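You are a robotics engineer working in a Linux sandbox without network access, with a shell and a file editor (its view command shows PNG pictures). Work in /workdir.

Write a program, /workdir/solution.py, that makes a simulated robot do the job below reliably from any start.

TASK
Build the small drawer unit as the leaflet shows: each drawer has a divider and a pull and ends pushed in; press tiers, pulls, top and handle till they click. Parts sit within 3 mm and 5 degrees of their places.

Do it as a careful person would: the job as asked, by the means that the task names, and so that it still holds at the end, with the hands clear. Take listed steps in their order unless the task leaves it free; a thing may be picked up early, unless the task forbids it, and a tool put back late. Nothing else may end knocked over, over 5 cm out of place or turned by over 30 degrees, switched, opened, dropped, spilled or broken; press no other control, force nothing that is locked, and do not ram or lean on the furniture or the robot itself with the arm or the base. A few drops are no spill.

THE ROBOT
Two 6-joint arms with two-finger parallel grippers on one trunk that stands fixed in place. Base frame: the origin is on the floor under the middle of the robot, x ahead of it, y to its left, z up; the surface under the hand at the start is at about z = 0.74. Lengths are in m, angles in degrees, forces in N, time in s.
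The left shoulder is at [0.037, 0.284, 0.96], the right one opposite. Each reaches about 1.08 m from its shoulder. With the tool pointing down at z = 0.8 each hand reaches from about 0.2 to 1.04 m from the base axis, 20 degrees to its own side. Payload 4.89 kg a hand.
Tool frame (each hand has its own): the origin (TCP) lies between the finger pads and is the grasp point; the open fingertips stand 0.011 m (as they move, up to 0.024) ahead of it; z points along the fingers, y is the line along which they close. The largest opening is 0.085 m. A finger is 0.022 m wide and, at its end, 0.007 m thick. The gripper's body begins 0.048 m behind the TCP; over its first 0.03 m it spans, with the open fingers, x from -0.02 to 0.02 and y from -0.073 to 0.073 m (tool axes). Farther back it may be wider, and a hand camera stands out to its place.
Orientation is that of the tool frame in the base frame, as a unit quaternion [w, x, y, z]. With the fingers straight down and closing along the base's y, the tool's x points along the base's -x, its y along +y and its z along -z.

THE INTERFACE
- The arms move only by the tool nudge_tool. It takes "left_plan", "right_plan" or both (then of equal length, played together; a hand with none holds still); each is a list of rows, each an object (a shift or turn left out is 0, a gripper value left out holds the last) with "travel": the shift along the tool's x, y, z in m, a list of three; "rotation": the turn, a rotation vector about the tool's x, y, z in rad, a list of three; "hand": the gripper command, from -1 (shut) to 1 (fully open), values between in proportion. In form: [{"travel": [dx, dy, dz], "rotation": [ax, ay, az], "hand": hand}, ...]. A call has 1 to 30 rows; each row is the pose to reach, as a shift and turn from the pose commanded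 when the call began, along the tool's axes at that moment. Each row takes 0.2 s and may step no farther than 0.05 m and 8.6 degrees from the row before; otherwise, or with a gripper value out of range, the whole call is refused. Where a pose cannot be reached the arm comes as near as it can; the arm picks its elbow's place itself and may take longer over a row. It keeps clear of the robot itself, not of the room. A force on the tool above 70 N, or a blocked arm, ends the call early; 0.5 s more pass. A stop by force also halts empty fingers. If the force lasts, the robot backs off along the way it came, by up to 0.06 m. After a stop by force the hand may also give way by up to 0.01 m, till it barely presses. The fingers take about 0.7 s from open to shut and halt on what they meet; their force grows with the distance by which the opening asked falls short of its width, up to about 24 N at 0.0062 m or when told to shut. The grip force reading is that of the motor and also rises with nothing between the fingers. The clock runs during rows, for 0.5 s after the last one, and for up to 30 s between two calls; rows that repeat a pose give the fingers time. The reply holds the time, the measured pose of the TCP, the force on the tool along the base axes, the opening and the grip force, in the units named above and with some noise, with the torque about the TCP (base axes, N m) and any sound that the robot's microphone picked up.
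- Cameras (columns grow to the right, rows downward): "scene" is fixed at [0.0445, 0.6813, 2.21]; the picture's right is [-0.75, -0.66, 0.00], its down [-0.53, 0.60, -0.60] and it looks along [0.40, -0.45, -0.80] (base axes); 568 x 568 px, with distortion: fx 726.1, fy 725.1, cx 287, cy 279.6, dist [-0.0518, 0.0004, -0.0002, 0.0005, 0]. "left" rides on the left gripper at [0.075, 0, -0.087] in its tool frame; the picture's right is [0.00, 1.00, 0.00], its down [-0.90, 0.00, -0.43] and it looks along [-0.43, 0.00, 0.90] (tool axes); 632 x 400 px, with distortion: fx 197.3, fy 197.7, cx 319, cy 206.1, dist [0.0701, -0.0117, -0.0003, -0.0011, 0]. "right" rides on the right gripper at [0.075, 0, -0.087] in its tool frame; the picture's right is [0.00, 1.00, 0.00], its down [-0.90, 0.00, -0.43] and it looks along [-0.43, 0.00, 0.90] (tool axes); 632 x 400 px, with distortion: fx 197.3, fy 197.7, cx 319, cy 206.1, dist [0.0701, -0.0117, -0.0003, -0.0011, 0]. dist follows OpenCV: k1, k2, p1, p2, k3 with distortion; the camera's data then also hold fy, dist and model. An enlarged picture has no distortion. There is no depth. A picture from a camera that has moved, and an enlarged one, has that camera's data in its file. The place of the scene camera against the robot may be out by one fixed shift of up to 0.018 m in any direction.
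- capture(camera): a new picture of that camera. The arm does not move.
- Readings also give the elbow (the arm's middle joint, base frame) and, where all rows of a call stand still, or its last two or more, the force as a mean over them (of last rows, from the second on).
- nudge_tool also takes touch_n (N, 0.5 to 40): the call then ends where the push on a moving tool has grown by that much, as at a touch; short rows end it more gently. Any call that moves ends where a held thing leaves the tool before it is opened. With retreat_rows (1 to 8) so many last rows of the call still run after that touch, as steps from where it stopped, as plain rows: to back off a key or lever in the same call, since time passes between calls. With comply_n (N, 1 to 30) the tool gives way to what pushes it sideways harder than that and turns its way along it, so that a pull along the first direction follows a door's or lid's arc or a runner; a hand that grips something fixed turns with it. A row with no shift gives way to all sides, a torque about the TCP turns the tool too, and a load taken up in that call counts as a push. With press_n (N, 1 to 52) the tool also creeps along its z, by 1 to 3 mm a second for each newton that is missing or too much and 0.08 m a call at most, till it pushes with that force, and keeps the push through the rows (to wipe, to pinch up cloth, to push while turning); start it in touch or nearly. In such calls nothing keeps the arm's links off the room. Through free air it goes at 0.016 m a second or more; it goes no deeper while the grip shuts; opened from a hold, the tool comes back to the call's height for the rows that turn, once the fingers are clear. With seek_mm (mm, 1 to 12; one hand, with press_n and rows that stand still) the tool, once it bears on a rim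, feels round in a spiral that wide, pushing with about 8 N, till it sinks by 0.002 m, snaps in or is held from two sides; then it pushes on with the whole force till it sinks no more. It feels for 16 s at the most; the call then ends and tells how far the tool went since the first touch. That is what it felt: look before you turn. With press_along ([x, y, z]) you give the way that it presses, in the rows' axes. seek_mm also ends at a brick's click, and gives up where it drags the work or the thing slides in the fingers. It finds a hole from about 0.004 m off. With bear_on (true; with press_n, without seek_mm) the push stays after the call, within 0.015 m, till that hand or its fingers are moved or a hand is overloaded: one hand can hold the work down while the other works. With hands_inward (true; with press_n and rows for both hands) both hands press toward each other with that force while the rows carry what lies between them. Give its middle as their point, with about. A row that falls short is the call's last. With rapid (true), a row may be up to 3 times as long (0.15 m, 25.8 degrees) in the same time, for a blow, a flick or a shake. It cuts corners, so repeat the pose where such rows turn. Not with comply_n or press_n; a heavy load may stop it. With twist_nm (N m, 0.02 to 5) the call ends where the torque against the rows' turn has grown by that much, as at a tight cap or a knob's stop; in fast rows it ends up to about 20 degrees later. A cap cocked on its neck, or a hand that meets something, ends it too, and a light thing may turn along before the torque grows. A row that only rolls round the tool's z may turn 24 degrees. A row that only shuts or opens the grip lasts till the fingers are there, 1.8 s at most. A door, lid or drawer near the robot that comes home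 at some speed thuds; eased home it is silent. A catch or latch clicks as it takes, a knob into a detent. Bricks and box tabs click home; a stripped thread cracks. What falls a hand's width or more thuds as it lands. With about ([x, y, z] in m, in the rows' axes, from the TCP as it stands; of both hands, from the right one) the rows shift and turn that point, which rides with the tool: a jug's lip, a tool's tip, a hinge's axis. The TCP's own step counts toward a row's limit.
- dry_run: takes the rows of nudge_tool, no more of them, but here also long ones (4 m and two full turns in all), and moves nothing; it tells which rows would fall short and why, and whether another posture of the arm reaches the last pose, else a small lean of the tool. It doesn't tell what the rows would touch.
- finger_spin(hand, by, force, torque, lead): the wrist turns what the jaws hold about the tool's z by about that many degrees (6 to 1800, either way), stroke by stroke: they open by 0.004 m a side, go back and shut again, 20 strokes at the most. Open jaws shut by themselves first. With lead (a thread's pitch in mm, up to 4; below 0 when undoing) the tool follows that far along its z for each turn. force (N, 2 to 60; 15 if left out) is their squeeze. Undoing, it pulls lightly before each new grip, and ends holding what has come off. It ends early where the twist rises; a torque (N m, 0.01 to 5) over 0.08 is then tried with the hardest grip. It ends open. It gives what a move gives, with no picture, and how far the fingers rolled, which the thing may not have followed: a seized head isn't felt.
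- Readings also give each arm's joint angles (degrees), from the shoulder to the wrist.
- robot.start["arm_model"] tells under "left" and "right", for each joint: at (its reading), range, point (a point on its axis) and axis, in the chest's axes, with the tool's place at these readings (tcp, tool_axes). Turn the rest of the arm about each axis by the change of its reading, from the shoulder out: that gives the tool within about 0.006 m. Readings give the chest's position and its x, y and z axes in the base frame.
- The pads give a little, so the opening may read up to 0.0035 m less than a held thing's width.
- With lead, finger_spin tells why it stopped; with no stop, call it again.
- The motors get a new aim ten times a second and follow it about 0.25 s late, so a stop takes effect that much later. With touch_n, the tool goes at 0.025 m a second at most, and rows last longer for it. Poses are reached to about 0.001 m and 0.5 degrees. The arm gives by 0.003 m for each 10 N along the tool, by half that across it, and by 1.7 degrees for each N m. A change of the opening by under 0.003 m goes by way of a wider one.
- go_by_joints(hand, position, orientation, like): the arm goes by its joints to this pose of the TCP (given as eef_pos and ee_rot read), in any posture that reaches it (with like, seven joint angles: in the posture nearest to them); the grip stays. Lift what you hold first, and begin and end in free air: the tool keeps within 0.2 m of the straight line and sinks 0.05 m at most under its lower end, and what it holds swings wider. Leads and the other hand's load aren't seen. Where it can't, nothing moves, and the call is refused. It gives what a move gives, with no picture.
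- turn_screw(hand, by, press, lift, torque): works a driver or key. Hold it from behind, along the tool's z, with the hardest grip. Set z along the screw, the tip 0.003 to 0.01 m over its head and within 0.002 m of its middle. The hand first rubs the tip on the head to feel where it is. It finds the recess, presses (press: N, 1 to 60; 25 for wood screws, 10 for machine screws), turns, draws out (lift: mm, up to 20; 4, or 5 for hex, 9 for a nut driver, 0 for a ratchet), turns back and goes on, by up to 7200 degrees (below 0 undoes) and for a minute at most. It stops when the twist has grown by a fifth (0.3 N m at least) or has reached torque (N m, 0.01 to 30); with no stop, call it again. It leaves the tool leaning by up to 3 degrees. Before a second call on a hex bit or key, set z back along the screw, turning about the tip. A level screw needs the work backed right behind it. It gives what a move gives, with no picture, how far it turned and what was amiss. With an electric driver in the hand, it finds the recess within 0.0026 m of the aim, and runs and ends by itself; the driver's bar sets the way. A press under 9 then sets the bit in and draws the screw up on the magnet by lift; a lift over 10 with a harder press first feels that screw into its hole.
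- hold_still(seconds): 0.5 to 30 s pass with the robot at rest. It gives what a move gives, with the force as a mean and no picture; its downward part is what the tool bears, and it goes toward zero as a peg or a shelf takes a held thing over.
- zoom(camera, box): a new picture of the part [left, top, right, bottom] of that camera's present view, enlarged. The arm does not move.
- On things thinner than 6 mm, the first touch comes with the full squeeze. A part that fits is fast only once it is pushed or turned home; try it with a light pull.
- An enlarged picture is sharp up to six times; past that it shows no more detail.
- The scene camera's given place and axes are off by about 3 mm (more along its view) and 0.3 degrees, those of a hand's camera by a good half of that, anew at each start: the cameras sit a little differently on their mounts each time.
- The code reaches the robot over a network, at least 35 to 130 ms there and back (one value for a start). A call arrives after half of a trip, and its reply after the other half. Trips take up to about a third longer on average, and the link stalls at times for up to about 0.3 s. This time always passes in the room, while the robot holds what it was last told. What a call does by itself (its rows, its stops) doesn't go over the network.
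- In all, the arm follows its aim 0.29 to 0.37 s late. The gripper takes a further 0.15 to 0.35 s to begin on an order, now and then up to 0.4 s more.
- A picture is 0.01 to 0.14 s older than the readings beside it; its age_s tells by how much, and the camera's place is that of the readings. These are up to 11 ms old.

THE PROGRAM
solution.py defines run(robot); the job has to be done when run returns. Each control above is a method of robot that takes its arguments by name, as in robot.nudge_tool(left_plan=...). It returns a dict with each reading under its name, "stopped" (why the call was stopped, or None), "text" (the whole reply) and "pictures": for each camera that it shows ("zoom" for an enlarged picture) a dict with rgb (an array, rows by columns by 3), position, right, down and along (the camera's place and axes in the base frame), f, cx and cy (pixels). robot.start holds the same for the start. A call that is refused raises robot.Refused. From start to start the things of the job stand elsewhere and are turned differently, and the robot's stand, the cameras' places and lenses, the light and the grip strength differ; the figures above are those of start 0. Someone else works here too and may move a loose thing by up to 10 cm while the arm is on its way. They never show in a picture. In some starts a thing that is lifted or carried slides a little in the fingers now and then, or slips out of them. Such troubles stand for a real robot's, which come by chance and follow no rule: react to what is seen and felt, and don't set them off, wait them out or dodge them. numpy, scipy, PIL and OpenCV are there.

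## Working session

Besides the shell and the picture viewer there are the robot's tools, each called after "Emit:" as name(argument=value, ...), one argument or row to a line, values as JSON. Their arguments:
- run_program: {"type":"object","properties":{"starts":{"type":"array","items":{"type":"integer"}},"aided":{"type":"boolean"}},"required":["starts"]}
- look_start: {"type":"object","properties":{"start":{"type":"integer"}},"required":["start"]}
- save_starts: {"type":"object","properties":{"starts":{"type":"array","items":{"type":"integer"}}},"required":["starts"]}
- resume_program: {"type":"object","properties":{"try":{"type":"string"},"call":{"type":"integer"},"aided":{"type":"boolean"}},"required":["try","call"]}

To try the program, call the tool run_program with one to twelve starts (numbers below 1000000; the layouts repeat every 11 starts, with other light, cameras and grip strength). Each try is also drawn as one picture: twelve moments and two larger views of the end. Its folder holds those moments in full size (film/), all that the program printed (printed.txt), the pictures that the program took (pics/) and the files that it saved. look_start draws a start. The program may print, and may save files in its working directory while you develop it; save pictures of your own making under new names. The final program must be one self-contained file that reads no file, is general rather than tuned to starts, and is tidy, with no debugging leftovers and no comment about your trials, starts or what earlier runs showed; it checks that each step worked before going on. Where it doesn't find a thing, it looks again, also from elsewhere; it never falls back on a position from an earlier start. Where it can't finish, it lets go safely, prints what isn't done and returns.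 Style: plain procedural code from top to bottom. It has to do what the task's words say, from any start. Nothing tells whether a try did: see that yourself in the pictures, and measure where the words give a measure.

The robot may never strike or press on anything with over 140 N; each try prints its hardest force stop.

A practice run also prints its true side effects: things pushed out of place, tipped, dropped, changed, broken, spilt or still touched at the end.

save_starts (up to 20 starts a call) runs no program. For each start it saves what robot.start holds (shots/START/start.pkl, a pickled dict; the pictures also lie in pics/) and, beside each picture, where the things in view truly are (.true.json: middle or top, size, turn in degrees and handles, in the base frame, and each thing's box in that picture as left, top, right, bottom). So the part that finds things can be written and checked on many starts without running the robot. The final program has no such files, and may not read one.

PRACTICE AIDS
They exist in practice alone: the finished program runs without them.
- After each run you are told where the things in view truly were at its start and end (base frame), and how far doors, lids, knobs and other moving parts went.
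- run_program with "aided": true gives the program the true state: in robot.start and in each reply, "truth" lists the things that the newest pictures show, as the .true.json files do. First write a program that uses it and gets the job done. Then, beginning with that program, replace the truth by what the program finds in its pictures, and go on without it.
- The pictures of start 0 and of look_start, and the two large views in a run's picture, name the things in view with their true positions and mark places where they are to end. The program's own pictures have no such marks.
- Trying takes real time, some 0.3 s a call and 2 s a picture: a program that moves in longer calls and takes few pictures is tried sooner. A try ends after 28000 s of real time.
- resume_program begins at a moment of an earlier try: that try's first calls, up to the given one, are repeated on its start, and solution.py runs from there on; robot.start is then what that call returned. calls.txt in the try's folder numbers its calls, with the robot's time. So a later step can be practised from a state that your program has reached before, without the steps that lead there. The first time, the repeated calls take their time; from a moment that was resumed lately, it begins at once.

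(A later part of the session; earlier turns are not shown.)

```bash
cd /workdir; cp -r dev tmp/dev_025; python tmp/sum.py 025 | cut -c1-330; for s in 30 34; do tail -n 22 runs/025_start$s/log.txt | cut -c1-200; done
```

```text
## 025_start15 == end real 1599
@0 take_stock None n0 e0.78 c0.86  lost['divider 1']
@30 grey tier [yellow tier l t0 w3] n1 e0.81 c0.92  down[720, 285]
@43 grey tier [grey tier r t0 w3] n1 e0.46 c0.82  down[740, -30] SLID[0.9, -0.1, 8.5, -0.04, 0.87, -0.04]
@55 drawer [drawer 3 r t0 w2.4] n2 e0.53 c0.66  ok
@87 divider [divider 2 l t0 w2.9] n1 e0.61 c0.63  off[0.2, 1.0, -0.2, 1.27, 0.29, 0.08]
@103 purple tier [purple tier l t0 w3] n1 e0.51 c0.75  off[0.2, -0.3, 1.5, 0.16, 0.35, 0.17] PRESS snap ok
@125 drawer [drawer 1 r t0 w2.4] n2 e0.63 c0.58  SLID[-0.4, -0.1, 4.6, 0.57, 0.05, -0.11] ok
@190 drawer [drawer 2 r t0 w2.4] n2 e0.22 c0.63  off[-0.4, -0.5, 1.2, -0.09, -0.41, -0.08]
@209 pull [pull 3 r t30 w13.3] n0 e0.01 c0.00  !Trouble: the pull 3 is not where it was
@211 take_stock None n0   lost[]
@225 pull [pull 3 r t0 w24] n1 e0.53 c0.71  snap off[-1.0, 0.0, 1.2, -0.16, -0.48, -0.4]
@241 divider [divider 3 l t5 w2.9] n0 e0.92 c0.89  #247STOP:stopped in row 1 (left hand): the held thing left the tool; the commanded pose is now !Trouble: the right hand could not give way
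@247 take_stock None n0 e0.86 c0.84  lost['divider 3']
@286 top tray [top tray l t10 w3] n1 e0.71 c0.62  off[0.1, 0.2, 1.6, 0.06, -0.02, -0.09] PRESS snap ok
@308 handle [handle l t20 w71.4] n1 e0.64 c0.59  snap ok out[2.1, 0.6, 1.9]
@308 push_in ('drawer 1', [0.3, -3.1, 3.0, 0.0, 0.0, -0 n0  
@308 push_in ('drawer 3', [-0.0, -2.9, 3.0, 0.0, 0.0, - n0 e0.65 c0.76  out[0.7, 0.8, 0.9] !Done.
## 025_start28 == end real 2105
@0 take_stock None n0   lost[]
@21 grey tier [purple tier l t0 w3] n1 e0.55 c0.78  down[720, 210] SLID[1.2, 0.1, 7.8, 1.46, -9.12, 0.14] !Trouble: the purple tier met something above the table
@30 take_stock None n0   lost[]
@45 grey tier n1 e0.41 c0.66  down[720, 210] SLID[2.6, -0.0, 6.6, -0.59, -8.56, -0.42] !Trouble: the purple tier met something above the table
@49 take_stock None n1 e0.75 c0.82  lost['purple tier']
@77 grey tier [purple tier l t0 w3] n1 e0.75 c0.72  down[720, 210]
@90 grey tier [grey tier r t0 w3] n0 e0.23 c0.45  down[740, 40] !Trouble: the grey tier is not seen in the fingers
@97 take_stock None n0 e0.73 c0.80  #98STOP:stopped in row 1 (right hand): the held thing left the tool; the commanded pose is no lost['grey tier']
@121 grey tier [grey tier r t0 w3] n0 e0.09 c0.49  down[740, 40] !Trouble: the grey tier is not where it was
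@123 take_stock None n0 e0.73 c0.80  lost['grey tier']
@146 grey tier [grey tier l t0 w3] n1 e0.85 c0.87  down[740, 40]
@158 drawer [drawer 3 r t0 w2.4] n2 e0.53 c0.60  ok
@191 divider [divider 3 l t0 w2.9] n1 e0.67 c0.67  off[-0.4, 0.6, 0.2, 1.35, 0.41, 0.2]
@224 drawer [drawer 1 r t0 w2.4] n2 e0.53 c0.54  ok
@257 divider [divider 1 l t0 w2.9] n1 e0.65 c0.74  off[0.2, 0.8, 0.5, 2.09, -0.08, 0.36]
@289 drawer [drawer 2 r t0 w2.4] n2 e0.55 c0.59  ok
@308 pull [pull 3 r t15 w24] n2 e0.54 c0.75  snap ok
@326 divider [divider 2 l t0 w2.9] n1 e0.63 c0.80  off[0.2, 1.0, 0.3, 1.44, 0.36, 0.02]
@342 top tray [top tray l t5 w3] n1 e0.71 c0.63  off[0.1, 0.3, 1.8, -0.02, 0.04, -0.02] PRESS snap ok
@363 handle [handle l t10 w71.4] n14 e0.72 c0.75  SLID[0.5, -0.0, -0.3, 0.06, -1.54, -0.08] SLID[0.5, -0.0, -0.3, 0.09, -1.55, -0.07] SLID[0.6, 0.0, -0.3, 0.23, -1.64, 0.02] !Trouble: the handle does not go onto its seat
@426 take_stock None n0   lost[]
@442 handle n1 e0.66 c0.71  snap off[0.6, -0.1, 1.4, 0.05, 0.3, 0.49] out[1.0, 0.3, 0.8]
@442 push_in ('drawer 1', [0.3, -2.0, 3.0, 0.0, 0.0, 0. n0 e0.67 c0.74  out[-0.1, 0.3, 1.3]
@442 push_in ('drawer 3', [0.2, -2.3, 3.0, 0.0, 0.0, -0 n0 e0.63 c0.78  out[-0.1, 1.4, 0.2]
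@442 push_in ('drawer 2', [-0.1, -2.4, 3.0, 0.0, 0.0, - n0 e0.68 c0.73  out[-0.2, -0.1, -0.2] !Done.
## 025_start29 == end real 1299
@0 take_stock None n0   lost[]
@21 grey tier [yellow tier r t0 w3] n1 e0.75 c0.95  down[690, -240]
@33 grey tier [grey tier r t0 w3] n1 e0.69 c0.81  down[740, 10]
@45 drawer [drawer 1 r t0 w2.4] n2 e0.54 c0.55  ok
@78 divider [divider 1 l t0 w2.9] n1 e0.63 c0.76  off[-0.2, 1.2, 0.6, 1.92, 0.03, -0.0]
@109 drawer [drawer 3 r t0 w2.4] n2 e0.54 c0.58  ok
@143 divider [divider 2 l t0 w2.9] n1 e0.64 c0.76  off[0.3, 1.1, 0.2, 1.72, 0.09, 0.05]
@175 drawer [drawer 2 r t0 w2.4] n2 e0.56 c0.66  off[-0.1, -0.4, 1.4, -0.06, -0.06, -0.1]
@209 divider [divider 3 l t10 w2.9] n1 e0.63 c0.80  off[0.9, 1.3, 0.5, 2.54, -0.15, 0.04]
@225 top tray [top tray l t5 w3] n2 e0.70 c0.67  off[-0.1, -0.0, 2.0, 0.01, 0.07, 0.17] PRESS snap ok
@251 handle [handle l t15 w71.4] n1 e0.71 c0.71  SLID[0.5, -0.0, -1.2, -0.1, -2.0, 0.13] snap ok out[0.6, 0.6, 0.7] !Done.
## 025_start30 == end real 1175
@0 take_stock None n0   lost[]
@21 grey tier [yellow tier r t0 w3] n1 e0.80 c0.89  down[1005, -465]
@34 grey tier [grey tier r t0 w3] n1 e0.70 c0.90  down[790, 0] SLID[0.4, 0.0, 3.9, 0.87, 0.6, 0.12]
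@46 drawer [drawer 1 r t0 w2.4] n2 e0.58 c0.66  off[-1.4, -0.5, 0.5, 0.16, -0.13, -0.17]
@79 divider [divider 1 l t0 w2.9] n0 e0.80 c0.80  #85STOP:stopped in row 1 (left hand): the held thing left the tool; the commanded pose is now !Trouble: the right hand could not give way
@85 take_stock None n0 e0.81 c0.95  lost['divider 1']
@124 purple tier [purple tier l t0 w3] n1 e0.64 c0.71  off[-0.2, -0.3, 1.5, -0.0, 0.11, -0.0] PRESS snap ok
@146 drawer [drawer 2 r t0 w2.4] n2 e0.62 c0.61  off[-1.2, -0.4, 0.7, 0.06, 0.07, -0.11]
@198 yellow tier [yellow tier r t20 w3] n2 e0.58 c0.56  off[-0.2, -0.1, 1.3, 0.05, -0.07, 0.13] PRESS snap ok
@225 drawer [drawer 3 r t5 w2.4] n2 e0.18 c0.56 
## 025_start31 == end real 1656
@0 take_stock None n0   lost[]
@21 grey tier [yellow tier l t5 w3] n1 e0.78 c0.91  down[1005, 315]
@33 grey tier [grey tier r t0 w3] n1 e0.67 c0.83  down[730, -40]
@45 drawer [drawer 2 r t0 w2.4] n2 e0.57 c0.58  ok
@78 divider [divider 3 l t0 w2.9] n2 e0.40 c0.65  SLID[1.8, -0.1, 6.5, -0.32, 0.56, 0.19] off[-0.2, 1.1, 0.2, 1.83, 0.22, 0.2]
@97 purple tier [purple tier l t0 w3] n1 e0.51 c0.55  ok PRESS snap ok
@119 drawer [drawer 1 r t0 w2.4] n2 e0.33 c0.57  SLID[0.2, -0.0, 8.4, -0.55, 0.02, -0.04] ok
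@137 pull [pull 3 r t10 w24] n0 e0.62 c0.95  #143STOP:stopped in row 10 (right hand): the held thing left the tool; the commanded pose is n !Trouble: the right hand was stopped on its way: stopped in row 10 (right hand): the held thing left the tool; the commanded pose is now the measured one
@143 take_stock None n0 e0.63 c0.85  lost['pull 3']
@166 pull [pull 3 r t32 w31.8] n1 e0.53 c0.90  down[870, -300] SLID[-1.7, -0.4, 1.8, -1.44, 2.51, -0.18]
@194 divider [divider 2 l t0 w2.9] n1 e0.56 c0.72  off[0.1, -0.3, -0.2, 0.91, 1.2, -0.21]
@210 yellow tier [yellow tier l t5 w3] n2 e0.56 c0.66  snap ok
@229 drawer [drawer 3 r t0 w2.4] n2 e0.56 c0.65  ok
@247 pull [pull 2 r t55 w24] n1 e0.64 c0.74  down[900, -420]
@276 divider [divider 1 l t0 w2.9] n1 e0.60 c0.75  off[0.7, 0.8, -1.3, 0.79, 0.13, -0.08]
@292 top tray [top tray l t0 w3] n1 e0.68 c0.54  off[-0.1, 0.1, 1.3, 0.18, 0.05, 0.16] PRESS snap ok
@315 handle [handle l t5 w71.4] n5 e0.48 c0.72  SLID[1.7, -0.0, 3.0, -0.24, -0.39, -0.4] SLID[1.6, -0.0, 3.0, -0.06, -0.11, -0.54] SLID[1.7, -0.1, 2.8, -0.39, -0.14, -0.48] snap off[-0.5, 0.7, 1.5, -0.38, 0.12, -0.46] out[1.4, 2.1, 2.0]
@315 push_in ('drawer 1', [0.4, -2.4, 3.0, 0.0, 0.0, 0. n0  
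@315 push_in ('drawer 2', [0.5, -3.1, 3.0, 0.0, 0.0, 0. n0  
@315 push_in ('drawer 3', [0.2, -3.0, 3.0, 0.0, 0.0, 0. n0 e0.66 c0.73  out[0.4, 0.8, 0.5] !Done.
## 025_start32 == end real 1532
@0 take_stock None n0   lost[]
@21 grey tier [yellow tier l t0 w3] n1 e0.79 c0.76  down[705, 285]
@33 grey tier [grey tier r t0 w3] n0 e0.05 c0.29  down[720, -40] !Trouble: the grey tier is not where it was
@35 take_stock None n0   lost[]
@50 grey tier [grey tier r t5 w3] n1 e0.68 c0.88  down[720, -40]
@62 drawer [drawer 2 r t0 w2.4] n2 e0.56 c0.57  ok
@94 divider [divider 2 l t0 w2.9] n1 e0.65 c0.67  off[-0.0, 0.8, -1.2, 0.42, 0.42, -0.03]
@110 purple tier [purple tier l t0 w3] n1 e0.53 c0.43  off[0.1, -0.3, 1.2, -0.26, 0.06, 0.08] PRESS snap ok
@132 drawer [drawer 1 r t0 w2.4] n2 e0.60 c0.57  ok
@181 yellow tier [yellow tier l t0 w3] n5 e0.57 c0.49  snap ok
@215 drawer [drawer 3 r t5 w2.4] n2 e0.60 c0.67  ok
@234 pull [pull 1 r t20 w24] n0 e0.00 c0.00  !Trouble: the pull 1 is not where it was
@236 take_stock None n0   lost[]
@250 pull [pull 1 r t5 w31.8] n1 e0.65 c0.97  down[690, -210]
@277 divider [divider 1 l t0 w2.9] n1 e0.62 c0.78  SLID[0.6, -0.0, -0.2, -0.15, 1.6, 0.07] ok
@309 handle [handle l t5 w71.4] n1 e0.67 c0.76  snap off[0.6, -0.2, 2.0, 0.82, -0.43, -0.3] out[1.0, 1.2, 0.7]
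@309 push_in ('drawer 1', [0.4, -2.0, 3.0, 0.0, 0.0, 0. n0  
@309 push_in ('drawer 2', [0.3, -2.2, 3.0, 0.0, 0.0, 0. n0 e0.65 c0.73  out[0.4, 0.7, 0.5] !Done.
## 025_start33 == end real 1608
@0 take_stock None n0   lost[]
@21 grey tier [yellow tier l t15 w3] n0 e0.15 c0.54  down[1035, 330] !Trouble: the yellow tier is not where it was
@23 take_stock None n0   lost[]
@37 grey tier [yellow tier l t25 w3] n1 e0.60 c0.94  down[1050, 330]
@49 grey tier [grey tier r t0 w3] n1 e0.70 c0.72  down[740, -20]
@62 drawer [drawer 2 r t0 w2.4] n2 e0.57 c0.62  ok
@110 purple tier [purple tier l t0 w3] n1 e0.56 c0.66  ok PRESS snap ok
@132 drawer [drawer 3 r t0 w2.4] n2 e0.63 c0.61  SLID[-1.3, 0.0, 4.4, -0.56, 0.4, -0.02] ok
@150 pull [pull 1 r t0 w24] n0 e0.71 c0.96  #156STOP:stopped in row 10 (right hand): the held thing left the tool; the commanded pose is n !Trouble: the right hand was stopped on its way: stopped in row 10 (right hand): the held thing left the tool; the commanded pose is now the measured one
@156 take_stock None n0 e0.67 c0.95  lost['pull 1']
@179 pull [pull 1 r t0 w24] n1 e0.58 c0.68  snap off[0.2, 0.1, 1.2, -0.5, 0.1, -0.54]
@195 divider [divider 3 l t0 w2.9] n1 e0.64 c0.79  off[-0.0, 1.2, 0.0, 2.3, -0.31, -0.01]
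@211 yellow tier [yellow tier l t25 w3] n1 e0.60 c0.65  ok PRESS snap ok
@233 drawer [drawer 1 r t0 w2.4] n2 e0.19 c0.58  ok
@251 pull [pull 3 r t20 w24] n1 e0.55 c0.77  SLID[-1.9, 0.1, -1.3, 0.37, 1.51, 0.21] snap ok
@266 divider [divider 1 l t0 w2.9] n1 e0.61 c0.72  off[-0.4, 1.1, -0.1, 1.91, -0.1, -0.07]
@298 handle [handle l t5 w71.4] n1 e0.68 c0.79  snap off[0.5, -0.0, 1.3, 0.67, 0.06, -0.29] out[0.6, 1.1, 1.0]
@298 push_in ('drawer 2', [0.1, -2.1, 3.0, 0.0, 0.0, 0. n0  
@298 push_in ('drawer 3', [-0.1, -2.0, 3.0, 0.0, 0.0, - n0 e0.55 c0.70  out[1.0, 1.1, 1.0]
@298 push_in ('drawer 1', [-0.0, -2.0, 3.0, 0.0, 0.0, 0 n0  
@298 push_in ('drawer 2', [-0.0, -2.1, 3.0, 0.0, 0.0, - n0  
@298 push_in ('drawer 3', [-0.1, -2.0, 3.0, 0.0, 0.0, - n0 e0.55 c0.71  out[0.4, 0.8, 0.8] !Done.
## 025_start34 == end real 603
@0 take_stock None n0   lost[]
@21 grey tier [yellow tier l t25 w3] n1 e0.66 c0.93  down[1050, 330]
@33 grey tier [grey tier r t5 w3] n1 e0.70 c0.80  down[740, -20]
@45 drawer [drawer 3 r t0 w2.4] n1 e0.19 c0.56 
## 025_start35 == end real 1345
@0 take_stock None n0   lost[]
@21 grey tier [grey tier r t0 w3] n1 e0.77 c0.80  down[790, -40]
@33 drawer [drawer 1 r t0 w2.4] n2 e0.61 c0.58  ok
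@66 divider [divider 2 l t0 w2.9] n1 e0.64 c0.66  off[0.2, 0.7, 0.3, 1.58, -0.04, -0.23]
@82 purple tier [purple tier l t5 w3] n1 e0.57 c0.70  ok PRESS snap ok
@105 drawer [drawer 2 r t0 w2.4] n2 e0.63 c0.58  ok
@123 pull [pull 1 r t0 w24] n1 e0.57 c0.68  snap off[-0.8, 0.0, 1.3, -0.37, -0.22, -0.2]
@138 divider [divider 1 l t0 w2.9] n1 e0.65 c0.72  off[0.1, 0.5, 0.5, 1.72, 0.08, 0.19]
@169 drawer [drawer 3 r t10 w2.4] n1 e0.74 c0.95  down[825, -210]
@181 drawer [drawer 3 r t0 w2.4] n2 e0.62 c0.68  ok
@200 pull [pull 3 r t15 w24] n1 e0.55 c0.77  SLID[-1.1, 0.1, 0.3, 0.5, 1.9, 0.53] snap ok
@248 handle [handle l t15 w71.4] n1 e0.71 c0.68  SLID[1.1, 0.1, -0.5, 0.33, -2.07, -0.15] snap ok out[0.8, 0.9, 0.7] !Done.
## 025_start36 == end real 2128
@0 take_stock None n0   lost[]
@21 grey tier [yellow tier l t15 w3] n0 e0.85 c0.96  down[1020, 330] #26STOP:stopped in row 9 (left hand): the held thing left the tool; the commanded pose is now !Trouble: the yellow tier could not be lifted
@26 take_stock None n0 e0.76 c0.95  lost['yellow tier']
@49 grey tier [yellow tier l t15 w3] n1 e0.78 c0.93  down[1020, 315]
@62 grey tier [grey tier r t0 w3] n0 e0.07 c0.37  down[700, 30] !Trouble: the grey tier is not where it was
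@64 take_stock None n0   lost[]
@78 grey tier [grey tier r t5 w3] n1 e0.73 c0.83  down[700, 30]
@91 drawer [drawer 3 r t0 w2.4] n2 e0.57 c0.59  ok
@108 pull [pull 2 r t0 w24] n2 e0.68 c0.55  snap off[0.2, -0.4, 1.3, -0.55, -0.02, -0.23]
@126 divider [divider 1 l t0 w2.9] n1 e0.64 c0.74  off[0.2, 0.7, 0.0, 1.28, 0.19, 0.05]
@159 drawer [drawer 2 r t0 w2.4] n0 e0.86 c0.94  #166STOP:stopped in row 13 (right hand): the held thing left the tool; the commanded pose is n !Trouble: the right hand was stopped on its way: stopped in row 13 (right hand): the held thing left the tool; the commanded pose is now the measured one
@166 take_stock None n0 e0.76 c0.96  lost['drawer 2']
@189 drawer [drawer 2 r t0 w2.4] n2 e0.57 c0.65  ok
@208 pull [pull 3 r t0 w24] n1 e0.60 c0.69  snap off[-0.2, -0.1, 1.3, -0.68, -0.61, -0.25]
@239 yellow tier [yellow tier l t15 w3] n2 e0.65 c0.68  ok PRESS snap ok
@266 drawer [drawer 1 r t0 w2.4] n2 e0.65 c0.71  off[-0.4, -0.3, 1.2, -0.07, 0.04, -0.09]
@285 pull [pull 1 r t25 w24] n2 e0.56 c0.73  snap ok
@319 top tray [top tray l t0 w3] n14 e0.77 c0.71  !Trouble: the top tray does not go onto its seat
@382 take_stock None n0   lost[]
@398 top tray n3 e0.69 c0.70  SLID[-0.9, 0.0, 1.1, -0.53, 1.66, -0.01] SLID[-1.0, 0.1, 1.1, -0.29, 1.74, 0.03] off[-0.4, 0.3, 1.7, -0.02, -0.01, 0.13] PRESS snap ok
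@423 handle [handle l t5 w71.4] n1 e0.68 c0.77  snap off[-0.1, -0.0, 1.2, 0.54, 0.14, 0.3] out[2.1, 0.7, 2.1]
@423 push_in ('drawer 1', [0.3, -3.1, 3.0, 0.0, 0.0, -0 n0  
@423 push_in ('drawer 3', [-0.2, -3.1, 3.0, 0.0, 0.0, - n0 e0.57 c0.76  out[0.7, 0.9, 1.3]
@423 push_in ('drawer 2', [-0.1, -1.9, 3.0, 0.0, 0.0, 0 n0  
@423 push_in ('drawer 3', [-0.2, -2.3, 3.0, 0.0, 0.0, 0 n0 e0.67 c0.66  out[0.9, 1.0, 1.0]
@423 push_in ('drawer 1', [-0.2, -1.9, 3.0, 0.0, 0.0, - n0  
@423 push_in ('drawer 2', [-0.0, -2.0, 3.0, 0.0, 0.0, 0 n0  
@423 push_in ('drawer 3', [-0.1, -2.0, 3.0, 0.0, 0.0, - n0 e0.64 c0.69  out[0.9, 1.0, 0.9]
@423 push_in ('drawer 2', [0.1, -2.0, 3.0, 0.0, 0.0, -0 n0  
@423 push_in ('drawer 3', [-0.1, -1.9, 3.0, 0.0, 0.0, - n0 e0.66 c0.68  out[0.8, 0.8, 0.7] !Done.
## 025_start37 == end real 1690
@0 take_stock None n0   lost[]
@21 grey tier [yellow tier l t0 w3] n1 e0.76 c0.86  down[705, 285]
@33 grey tier [grey tier r t0 w3] n1 e0.70 c0.82  down[740, -30]
@45 drawer [drawer 2 r t0 w2.4] n2 e0.55 c0.64  ok
@93 purple tier [purple tier l t0 w3] n1 e0.54 c0.71  off[-0.2, -0.4, 1.4, -0.01, -0.0, 0.07] PRESS snap ok
@114 drawer [drawer 3 r t0 w2.4] n2 e0.61 c0.57  ok
@179 drawer [drawer 1 r t0 w2.4] n2 e0.18 c0.57  ok
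@229 top tray [top tray l t5 w3] n1 e0.73 c0.63  off[0.3, -0.6, 1.9, -0.02, 0.04, 0.06] PRESS snap off[-0.0, -0.2, 1.2, -0.01, 0.14, 0.05]
@252 handle [handle l t20 w71.4] n3 e0.66 c0.51  snap ok out[0.4, 0.9, 0.1]
@252 push_in ('drawer 2', [0.3, -1.9, 3.0, 0.0, 0.0, 0. n0 e0.54 c0.71  out[0.9, 1.2, 1.2]
@252 push_in ('drawer 1', [-0.0, -1.9, 3.0, 0.0, 0.0, 0 n0  
@252 push_in ('drawer 2', [0.2, -2.2, 3.0, 0.0, 0.0, 0. n0  
@252 push_in ('drawer 3', [-0.1, -2.2, 3.0, 0.0, 0.0, 0 n0 e0.61 c0.56  out[1.0, 1.0, 1.1]
@252 push_in ('drawer 1', [0.0, -2.0, 3.0, 0.0, 0.0, -0 n0  
@252 push_in ('drawer 2', [0.3, -2.0, 3.0, 0.0, 0.0, 0. n0  
@252 push_in ('drawer 3', [0.1, -2.1, 3.0, 0.0, 0.0, 0. n0 e0.54 c0.47  out[1.1, 1.6, 0.9]
@252 push_in ('drawer 1', [-0.3, -2.1, 3.0, 0.0, 0.0, 0 n0  
@252 push_in ('drawer 2', [-0.0, -2.6, 3.0, 0.0, 0.0, - n0  
@252 push_in ('drawer 3', [-0.1, -1.9, 3.0, 0.0, 0.0, 0 n0 e0.54 c0.72  out[0.8, 1.3, 1.2]
@252 push_in ('drawer 2', [0.1, -2.3, 3.0, 0.0, 0.0, 0. n0  
@252 push_in ('drawer 3', [-0.2, -2.2, 3.0, 0.0, 0.0, 0 n0 e0.55 c0.72  out[0.7, 1.0, 0.8]
@252 push_in ('drawer 2', [0.1, -2.0, 3.0, 0.0, 0.0, -0 n0 e0.62 c0.53  out[1.1, 0.8, 1.0]
@252 push_in ('drawer 1', [0.1, -2.1, 3.0, 0.0, 0.0, -0 n0  
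@252 push_in ('drawer 3', [0.1, -2.0, 3.0, 0.0, 0.0, -0 n0 e0.62 c0.64  out[0.7, 0.6, 0.9] !Done.
## 025_start38 == end real 1727
@0 take_stock None n0   lost[]
@21 grey tier [grey tier r t0 w3] n1 e0.80 c0.82  down[740, -60]
@33 drawer [drawer 3 r t0 w2.4] n2 e0.60 c0.73  ok
@82 purple tier [purple tier l t0 w3] n1 e0.62 c0.68  SLID[-0.0, 0.1, 4.5, -0.83, 0.62, -0.13] snap ok
@97 drawer [drawer 2 r t0 w2.4] n2 e0.58 c0.64  ok
@130 divider [divider 2 l t0 w2.9] n1 e0.55 c0.70  off[0.2, 1.1, 0.0, 1.93, 0.14, 0.07]
@146 yellow tier [yellow tier l t0 w3] n2 e0.63 c0.66  off[0.5, -0.5, 1.3, 0.11, 0.02, 0.07] PRESS snap ok
@171 drawer [drawer 1 r t0 w2.4] n1 e0.80 c0.97  down[855, -225]
@184 drawer [drawer 1 r t0 w2.4] n0 e0.84 c0.98  thud #190STOP:stopped in row 11 (right hand): the held thing left the tool; the commanded pose is n !Trouble: the right hand was stopped on its way: stopped in row 11 (right hand): the held thing left the tool; the commanded pose is now the measured one
@190 take_stock None n0 e0.71 c0.97  lost['drawer 1']
@213 drawer [drawer 1 r t5 w2.4] n2 e0.62 c0.72  ok
@230 pull [pull 1 r t25 w24] n1 e0.49 c0.45  snap off[-2.1, -0.4, 1.1, -0.49, 1.36, 0.44]
@247 divider [divider 1 l t0 w2.9] n1 e0.61 c0.71  off[-0.1, 1.3, 0.2, 2.15, -0.05, -0.03]
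@263 top tray [top tray l t0 w3] n1 e0.47 c0.60  SLID[0.4, -0.6, 6.6, -2.3, -0.12, 0.07] off[0.0, 0.0, 1.7, -0.06, 0.07, -0.22] PRESS snap ok
@290 handle [handle l t5 w71.4] n14 e0.67 c0.74  SLID[-0.3, 0.1, -1.7, 0.37, -2.05, 0.05] SLID[-0.6, -0.2, -1.3, -0.25, -1.81, -0.31] !Trouble: the handle does not go onto its seat
@353 take_stock None n0   lost[]
@369 handle n1 e0.65 c0.72  off[1.6, 0.3, 2.6, 0.45, 0.27, 0.01] PRESS snap off[1.3, -0.7, 2.7, 0.24, 0.03, -0.0] out[0.4, 0.5, 0.5] !Done.
  File "solution.py", line 2035, in run
    work(robot, True)
    ~~~~^^^^^^^^^^^^^
  File "solution.py", line 2047, in work
    advance(*steps[0])
    ~~~~~~~^^^^^^^^^^^
  File "solution.py", line 2139, in g
    r=f(*a,**k)
  File "solution.py", line 1978, in advance
    return join(part, base, plan)
  File "solution.py", line 1856, in join
    distance, angle = inspect(part, base, seat, hand)
                      ~~~~~~~^^^^^^^^^^^^^^^^^^^^^^^^
  File "solution.py", line 2140, in g
    if post: log('<<',name,post(r,*a,**k))
                           ~~~~^^^^^^^^^^
  File "solution.py", line 2168, in <lambda>
    _wrap('inspect',None,lambda r,p,b,s,h:(p['name'],show(inverse(s)@p['seat'])))
                                                                     ~^^^^^^^^
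KeyError: 'seat'

== end real 1175
  File "solution.py", line 2035, in run
    work(robot, True)
    ~~~~^^^^^^^^^^^^^
  File "solution.py", line 2047, in work
    advance(*steps[0])
    ~~~~~~~^^^^^^^^^^^
  File "solution.py", line 2139, in g
    r=f(*a,**k)
  File "solution.py", line 1978, in advance
    return join(part, base, plan)
  File "solution.py", line 1856, in join
    distance, angle = inspect(part, base, seat, hand)
                      ~~~~~~~^^^^^^^^^^^^^^^^^^^^^^^^
  File "solution.py", line 2140, in g
    if post: log('<<',name,post(r,*a,**k))
                           ~~~~^^^^^^^^^^
  File "solution.py", line 2168, in <lambda>
    _wrap('inspect',None,lambda r,p,b,s,h:(p['name'],show(inverse(s)@p['seat'])))
                                                                     ~^^^^^^^^
KeyError: 'seat'

== end real 603
```

```bash
cd /workdir && awk '/== state 45 /,/Traceback/' runs/025_start34/log.txt | cut -c1-260; awk '/== state 225 /,/Traceback/' runs/025_start30/log.txt | cut -c1-260;  awk '/== state 179 /,/>> advance pull/' runs/025_start37/log.txt | cut -c1-260
```

```text
== state 45 drawer real 541
>> advance drawer
>> pick_up ('drawer 3', 'right', 'tilt', 0, 'w', 2.4, [0.0, -62.0, 31.0], 0.0)
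#46 t135.4 r[15] [872.9, -250.7, 833.7] F[0.4, -0.2, 0.1] o14.3   
  fit7 drawer 3 ['r'] e0.80 c1.00 [635] [-0.3, -0.2, 0.2, 0.0, 0.0, -0.01]
#48 t139.2 r[14] [871.7, -251.6, 769.8] F[-0.3, 0.0, -0.1] o14.3 {'touch_n': 5}  
#49 t140.5 r[1] [871.7, -251.5, 769.9] F[-0.0, -0.3, 0.2] o2.1   
#50 t143.0 r[9] [872.7, -253.5, 835.4] F[-0.4, 0.2, -0.8] o2.1   
#51 t145.9 r[10] [658.6, -18.6, 849.0] F[-0.3, 0.0, -1.8] o2.1   
#52 t152.0 l[24] [796.2, 96.9, 950.9] F[0.4, -0.6, 0.3] o14.1   
  fit8 drawer 3 ['r', 'l'] e0.69 c0.99 [354, 362] [0.4, 0.0, -1.4, -0.2, -0.29, -0.0]
<< refit_in_hand [0.4, -0.0, -1.4, -0.2, -0.29, -0.0]
  fit9 drawer 3 ['r', 'l'] e0.70 c0.99 [354, 362] [0.0, -0.0, 0.0, -0.03, -0.01, 0.0]
  fit10 drawer 3 ['r', 'l'] e0.56 c1.00 [315, 342] [-0.1, 0.0, 0.0, 0.05, 0.02, 0.02]
  fit11 grey tier ['r', 'l'] e0.71 c0.56 [271, 474] [0.3, 0.1, -0.4, 0.0, 0.0, 0.1]
#55 t155.6 r[8] [657.5, -21.4, 824.6] F[0.1, 0.1, -1.3] o2.1   
<< guide [1.1, -0.1, 0.0, 0.13, -0.04, 0.09]
#56 t162.5 r[30] [658.2, -21.8, 777.1] F[0.2, 1.1, 1.2] o2.1 {'touch_n': 3} STOP:stopped in row 30 (right hand): the force on the tool changed by as much as was asked; the commanded pose now  
<< guide [1.5, 0.5, 8.4, 0.05, -0.12, 0.08]
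#57 t163.9 r[9] [658.9, -21.8, 777.3] F[0.0, 1.0, 0.9] o2.1 {'touch_n': 4} STOP:stopped in row 3 (right hand): the force on the tool changed by as much as was asked; the commanded pose now l 
<< guide [1.5, -19.8, 3.6, 0.05, -0.12, 0.08]
#58 t165.7 r[1] [658.9, -21.8, 777.3] F[0.3, -0.1, 0.1] o12.8   
#59 t167.8 r[7] [657.6, -21.8, 833.1] F[0.7, 0.6, -0.6] o12.8   
  fit12 grey tier ['r', 'l'] e0.67 c0.58 [426, 520] [1.9, 1.5, -0.5, 0.0, 0.0, 0.05]
  fit13 drawer 3 ['r', 'l'] e0.34 c0.79 [241, 156] [-0.4, -0.8, 1.6, -1.56, -0.09, 0.07]
  fit14 drawer 3 ['r', 'l'] e0.19 c0.69 [71, 132] [1.1, -2.4, 0.7, 1.49, -0.41, 0.0]
Traceback (most recent call last):
== state 225 drawer real 1107
>> advance drawer
>> pick_up ('drawer 3', 'right', 'tilt', 5, 'w', 2.4, [-2.0, -62.0, 32.0], 0.8)
#226 t540.4 r[17] [958.8, -385.5, 832.7] F[1.0, -0.3, 0.1] o13.8   
  fit72 drawer 3 ['r'] e0.80 c0.99 [608] [-0.2, 0.1, 0.3, 0.0, 0.0, -0.11]
#228 t544.2 r[14] [958.0, -385.6, 771.4] F[0.5, 0.4, 0.0] o13.8 {'touch_n': 5}  
#229 t545.6 r[1] [958.0, -385.6, 771.4] F[-0.1, -0.1, -0.1] o2.3   
#230 t548.0 r[8] [958.2, -384.6, 835.7] F[-0.3, -0.8, -1.1] o2.3   
#231 t552.9 r[19] [712.3, -0.7, 936.1] F[1.0, -0.6, -1.2] o2.3   
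#232 t557.0 l[15] [784.9, 214.6, 1107.2] F[-0.3, 0.3, 0.0] o13.8   
  fit73 drawer 3 ['r', 'l'] e0.58 c0.98 [296, 316] [-0.0, -0.1, -0.6, 0.03, -1.01, -0.11]
<< refit_in_hand [0.2, -0.1, -0.6, 0.03, -1.01, -0.11]
  fit74 drawer 3 ['r', 'l'] e0.62 c0.97 [346, 349] [-0.1, -0.1, -1.0, -0.07, 0.58, -0.02]
  fit75 drawer 3 ['r', 'l'] e0.55 c0.99 [284, 244] [-0.0, 0.1, -0.0, 0.06, 0.03, -0.02]
  fit76 grey tier+purple tier+yellow tier ['r', 'l'] e0.80 c0.91 [373, 624] [-0.2, -0.3, 0.0, 0.0, 0.0, 0.03]
#235 t560.9 r[8] [712.1, 1.1, 912.5] F[0.5, 0.4, -1.2] o2.3   
<< guide [-1.1, -0.0, -0.9, 0.03, -0.14, 0.15]
#236 t567.6 r[30] [711.9, -1.0, 865.3] F[0.5, -0.2, -1.9] o2.3 {'touch_n': 3}  
#237 t568.8 r[3] [712.4, -0.6, 863.8] F[0.4, 0.3, 0.7] o2.3 {'touch_n': 3} STOP:stopped in row 3 (right hand): the force on the tool changed by as much as was asked; the commanded pose now l 
<< guide [0.7, 0.4, 6.6, 0.2, 0.02, -0.09]
#238 t570.8 r[8] [724.7, 0.2, 863.3] F[0.8, -0.6, 2.7] o2.3 {'touch_n': 4} STOP:stopped in row 7 (right hand): the force on the tool changed by as much as was asked; the commanded pose now l 
<< guide [0.1, -8.3, 1.2, 0.28, -0.22, -0.08]
#239 t571.8 r[1] [724.2, 0.1, 863.3] F[0.5, -0.1, 1.8] o2.3   
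#240 t573.0 r[1] [724.0, 0.1, 862.2] F[-0.0, -0.2, 0.1] o12.8   
#241 t574.9 r[6] [723.7, 1.3, 904.3] F[0.0, -1.2, 0.6] o12.8   
  fit77 grey tier+purple tier+yellow tier ['r', 'l'] e0.73 c0.68 [784, 826] [0.5, 0.7, 0.0, 0.0, 0.0, -0.39]
  fit78 drawer 3 ['r', 'l'] e0.32 c0.82 [178, 132] [-1.0, 0.3, 0.1, -1.12, -0.27, 0.59]
  fit79 drawer 3 ['r', 'l'] e0.18 c0.56 [66, 93] [0.2, 1.7, -1.4, 1.29, 0.28, 0.01]
Traceback (most recent call last):
== state 179 drawer real 968
>> advance drawer
>> pick_up ('drawer 1', 'right', 'tilt', 0, 'w', 2.4, [0.0, -62.0, 31.0], 0.3)
#180 t423.3 r[12] [769.9, -484.6, 831.3] F[-0.3, -0.2, 0.1] o13.1   
  fit67 drawer 1 ['r'] e0.81 c0.96 [636] [0.0, -0.4, 0.3, 0.0, 0.0, -0.03]
#182 t427.2 r[14] [770.2, -484.2, 771.3] F[-0.7, -0.1, -0.2] o13.1 {'touch_n': 5}  
#183 t428.5 r[1] [770.0, -484.1, 771.1] F[-0.0, -0.1, 0.2] o2.5   
#184 t431.1 r[9] [769.5, -483.1, 836.5] F[-1.3, 0.1, -1.1] o2.5   
#185 t437.1 l[23] [612.0, 369.2, 1048.2] F[-0.4, 0.6, 0.1] o14.0   
#186 t438.6 l[4] [600.0, 400.1, 1060.1] F[0.7, -0.8, -0.2] o14.0   
#187 t442.8 r[17] [659.9, -32.0, 935.3] F[0.3, 0.0, -0.9] o2.5   
#188 t447.8 l[19] [800.2, 83.8, 1036.4] F[0.4, 0.4, 0.2] o14.0   
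  fit68 drawer 1 ['r', 'l'] e0.71 c0.98 [368, 384] [-0.6, -0.2, 0.2, 0.22, 0.09, -0.12]
<< refit_in_hand [-0.7, -0.1, 0.2, 0.22, 0.09, -0.12]
  fit69 drawer 1 ['r', 'l'] e0.71 c0.98 [367, 386] [0.0, -0.1, 0.0, -0.02, -0.0, -0.01]
  fit70 drawer 1 ['r', 'l'] e0.56 c0.99 [330, 367] [-0.0, 0.1, 0.1, 0.03, 0.02, -0.01]
  fit71 grey tier+purple tier+yellow tier ['r', 'l'] e0.76 c0.75 [398, 1138] [0.4, 0.0, -0.2, 0.0, 0.0, -0.09]
#191 t451.8 r[8] [661.3, -31.4, 914.5] F[-0.1, 0.6, -0.4] o2.5   
<< guide [-0.0, 0.1, 0.7, 0.19, 0.01, 0.14]
#192 t458.6 r[30] [661.9, -31.1, 865.4] F[0.6, 0.6, -1.0] o2.5 {'touch_n': 3}  
#193 t459.9 r[3] [662.0, -31.3, 862.5] F[-0.4, 0.2, 1.3] o2.5 {'touch_n': 3} STOP:stopped in row 3 (right hand): the force on the tool changed by as much as was asked; the commanded pose now l 
<< guide [0.2, 0.8, 4.7, 0.19, 0.01, -0.19]
#194 t462.2 r[8] [682.2, -31.3, 862.8] F[-1.0, 0.1, 0.9] o2.5 {'touch_n': 4}  
<< guide [-0.0, -0.0, -0.0, 0.19, 0.01, -0.19]
#195 t463.6 r[1] [682.2, -31.3, 862.8] F[0.1, -0.0, -0.1] o12.8   
#196 t465.5 r[6] [682.1, -31.3, 904.1] F[-0.4, 0.6, -0.1] o12.8   
  fit72 grey tier+purple tier+yellow tier ['r', 'l'] e0.72 c0.63 [915, 1168] [0.7, 1.5, 0.2, 0.0, 0.0, -0.36]
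  fit73 drawer 1 ['r', 'l'] e0.59 c0.79 [323, 245] [-0.2, 0.9, 1.1, -0.27, 0.02, -0.04]
  fit74 drawer 1 ['r', 'l'] e0.18 c0.57 [133, 72] [-1.0, 0.5, -0.7, -0.22, -0.39, 0.93]
<< inspect ('drawer 1', [-0.8, -0.2, 1.1, -0.01, -0.27, -0.04])
== state 198 pull real 1043
>> advance pull
```

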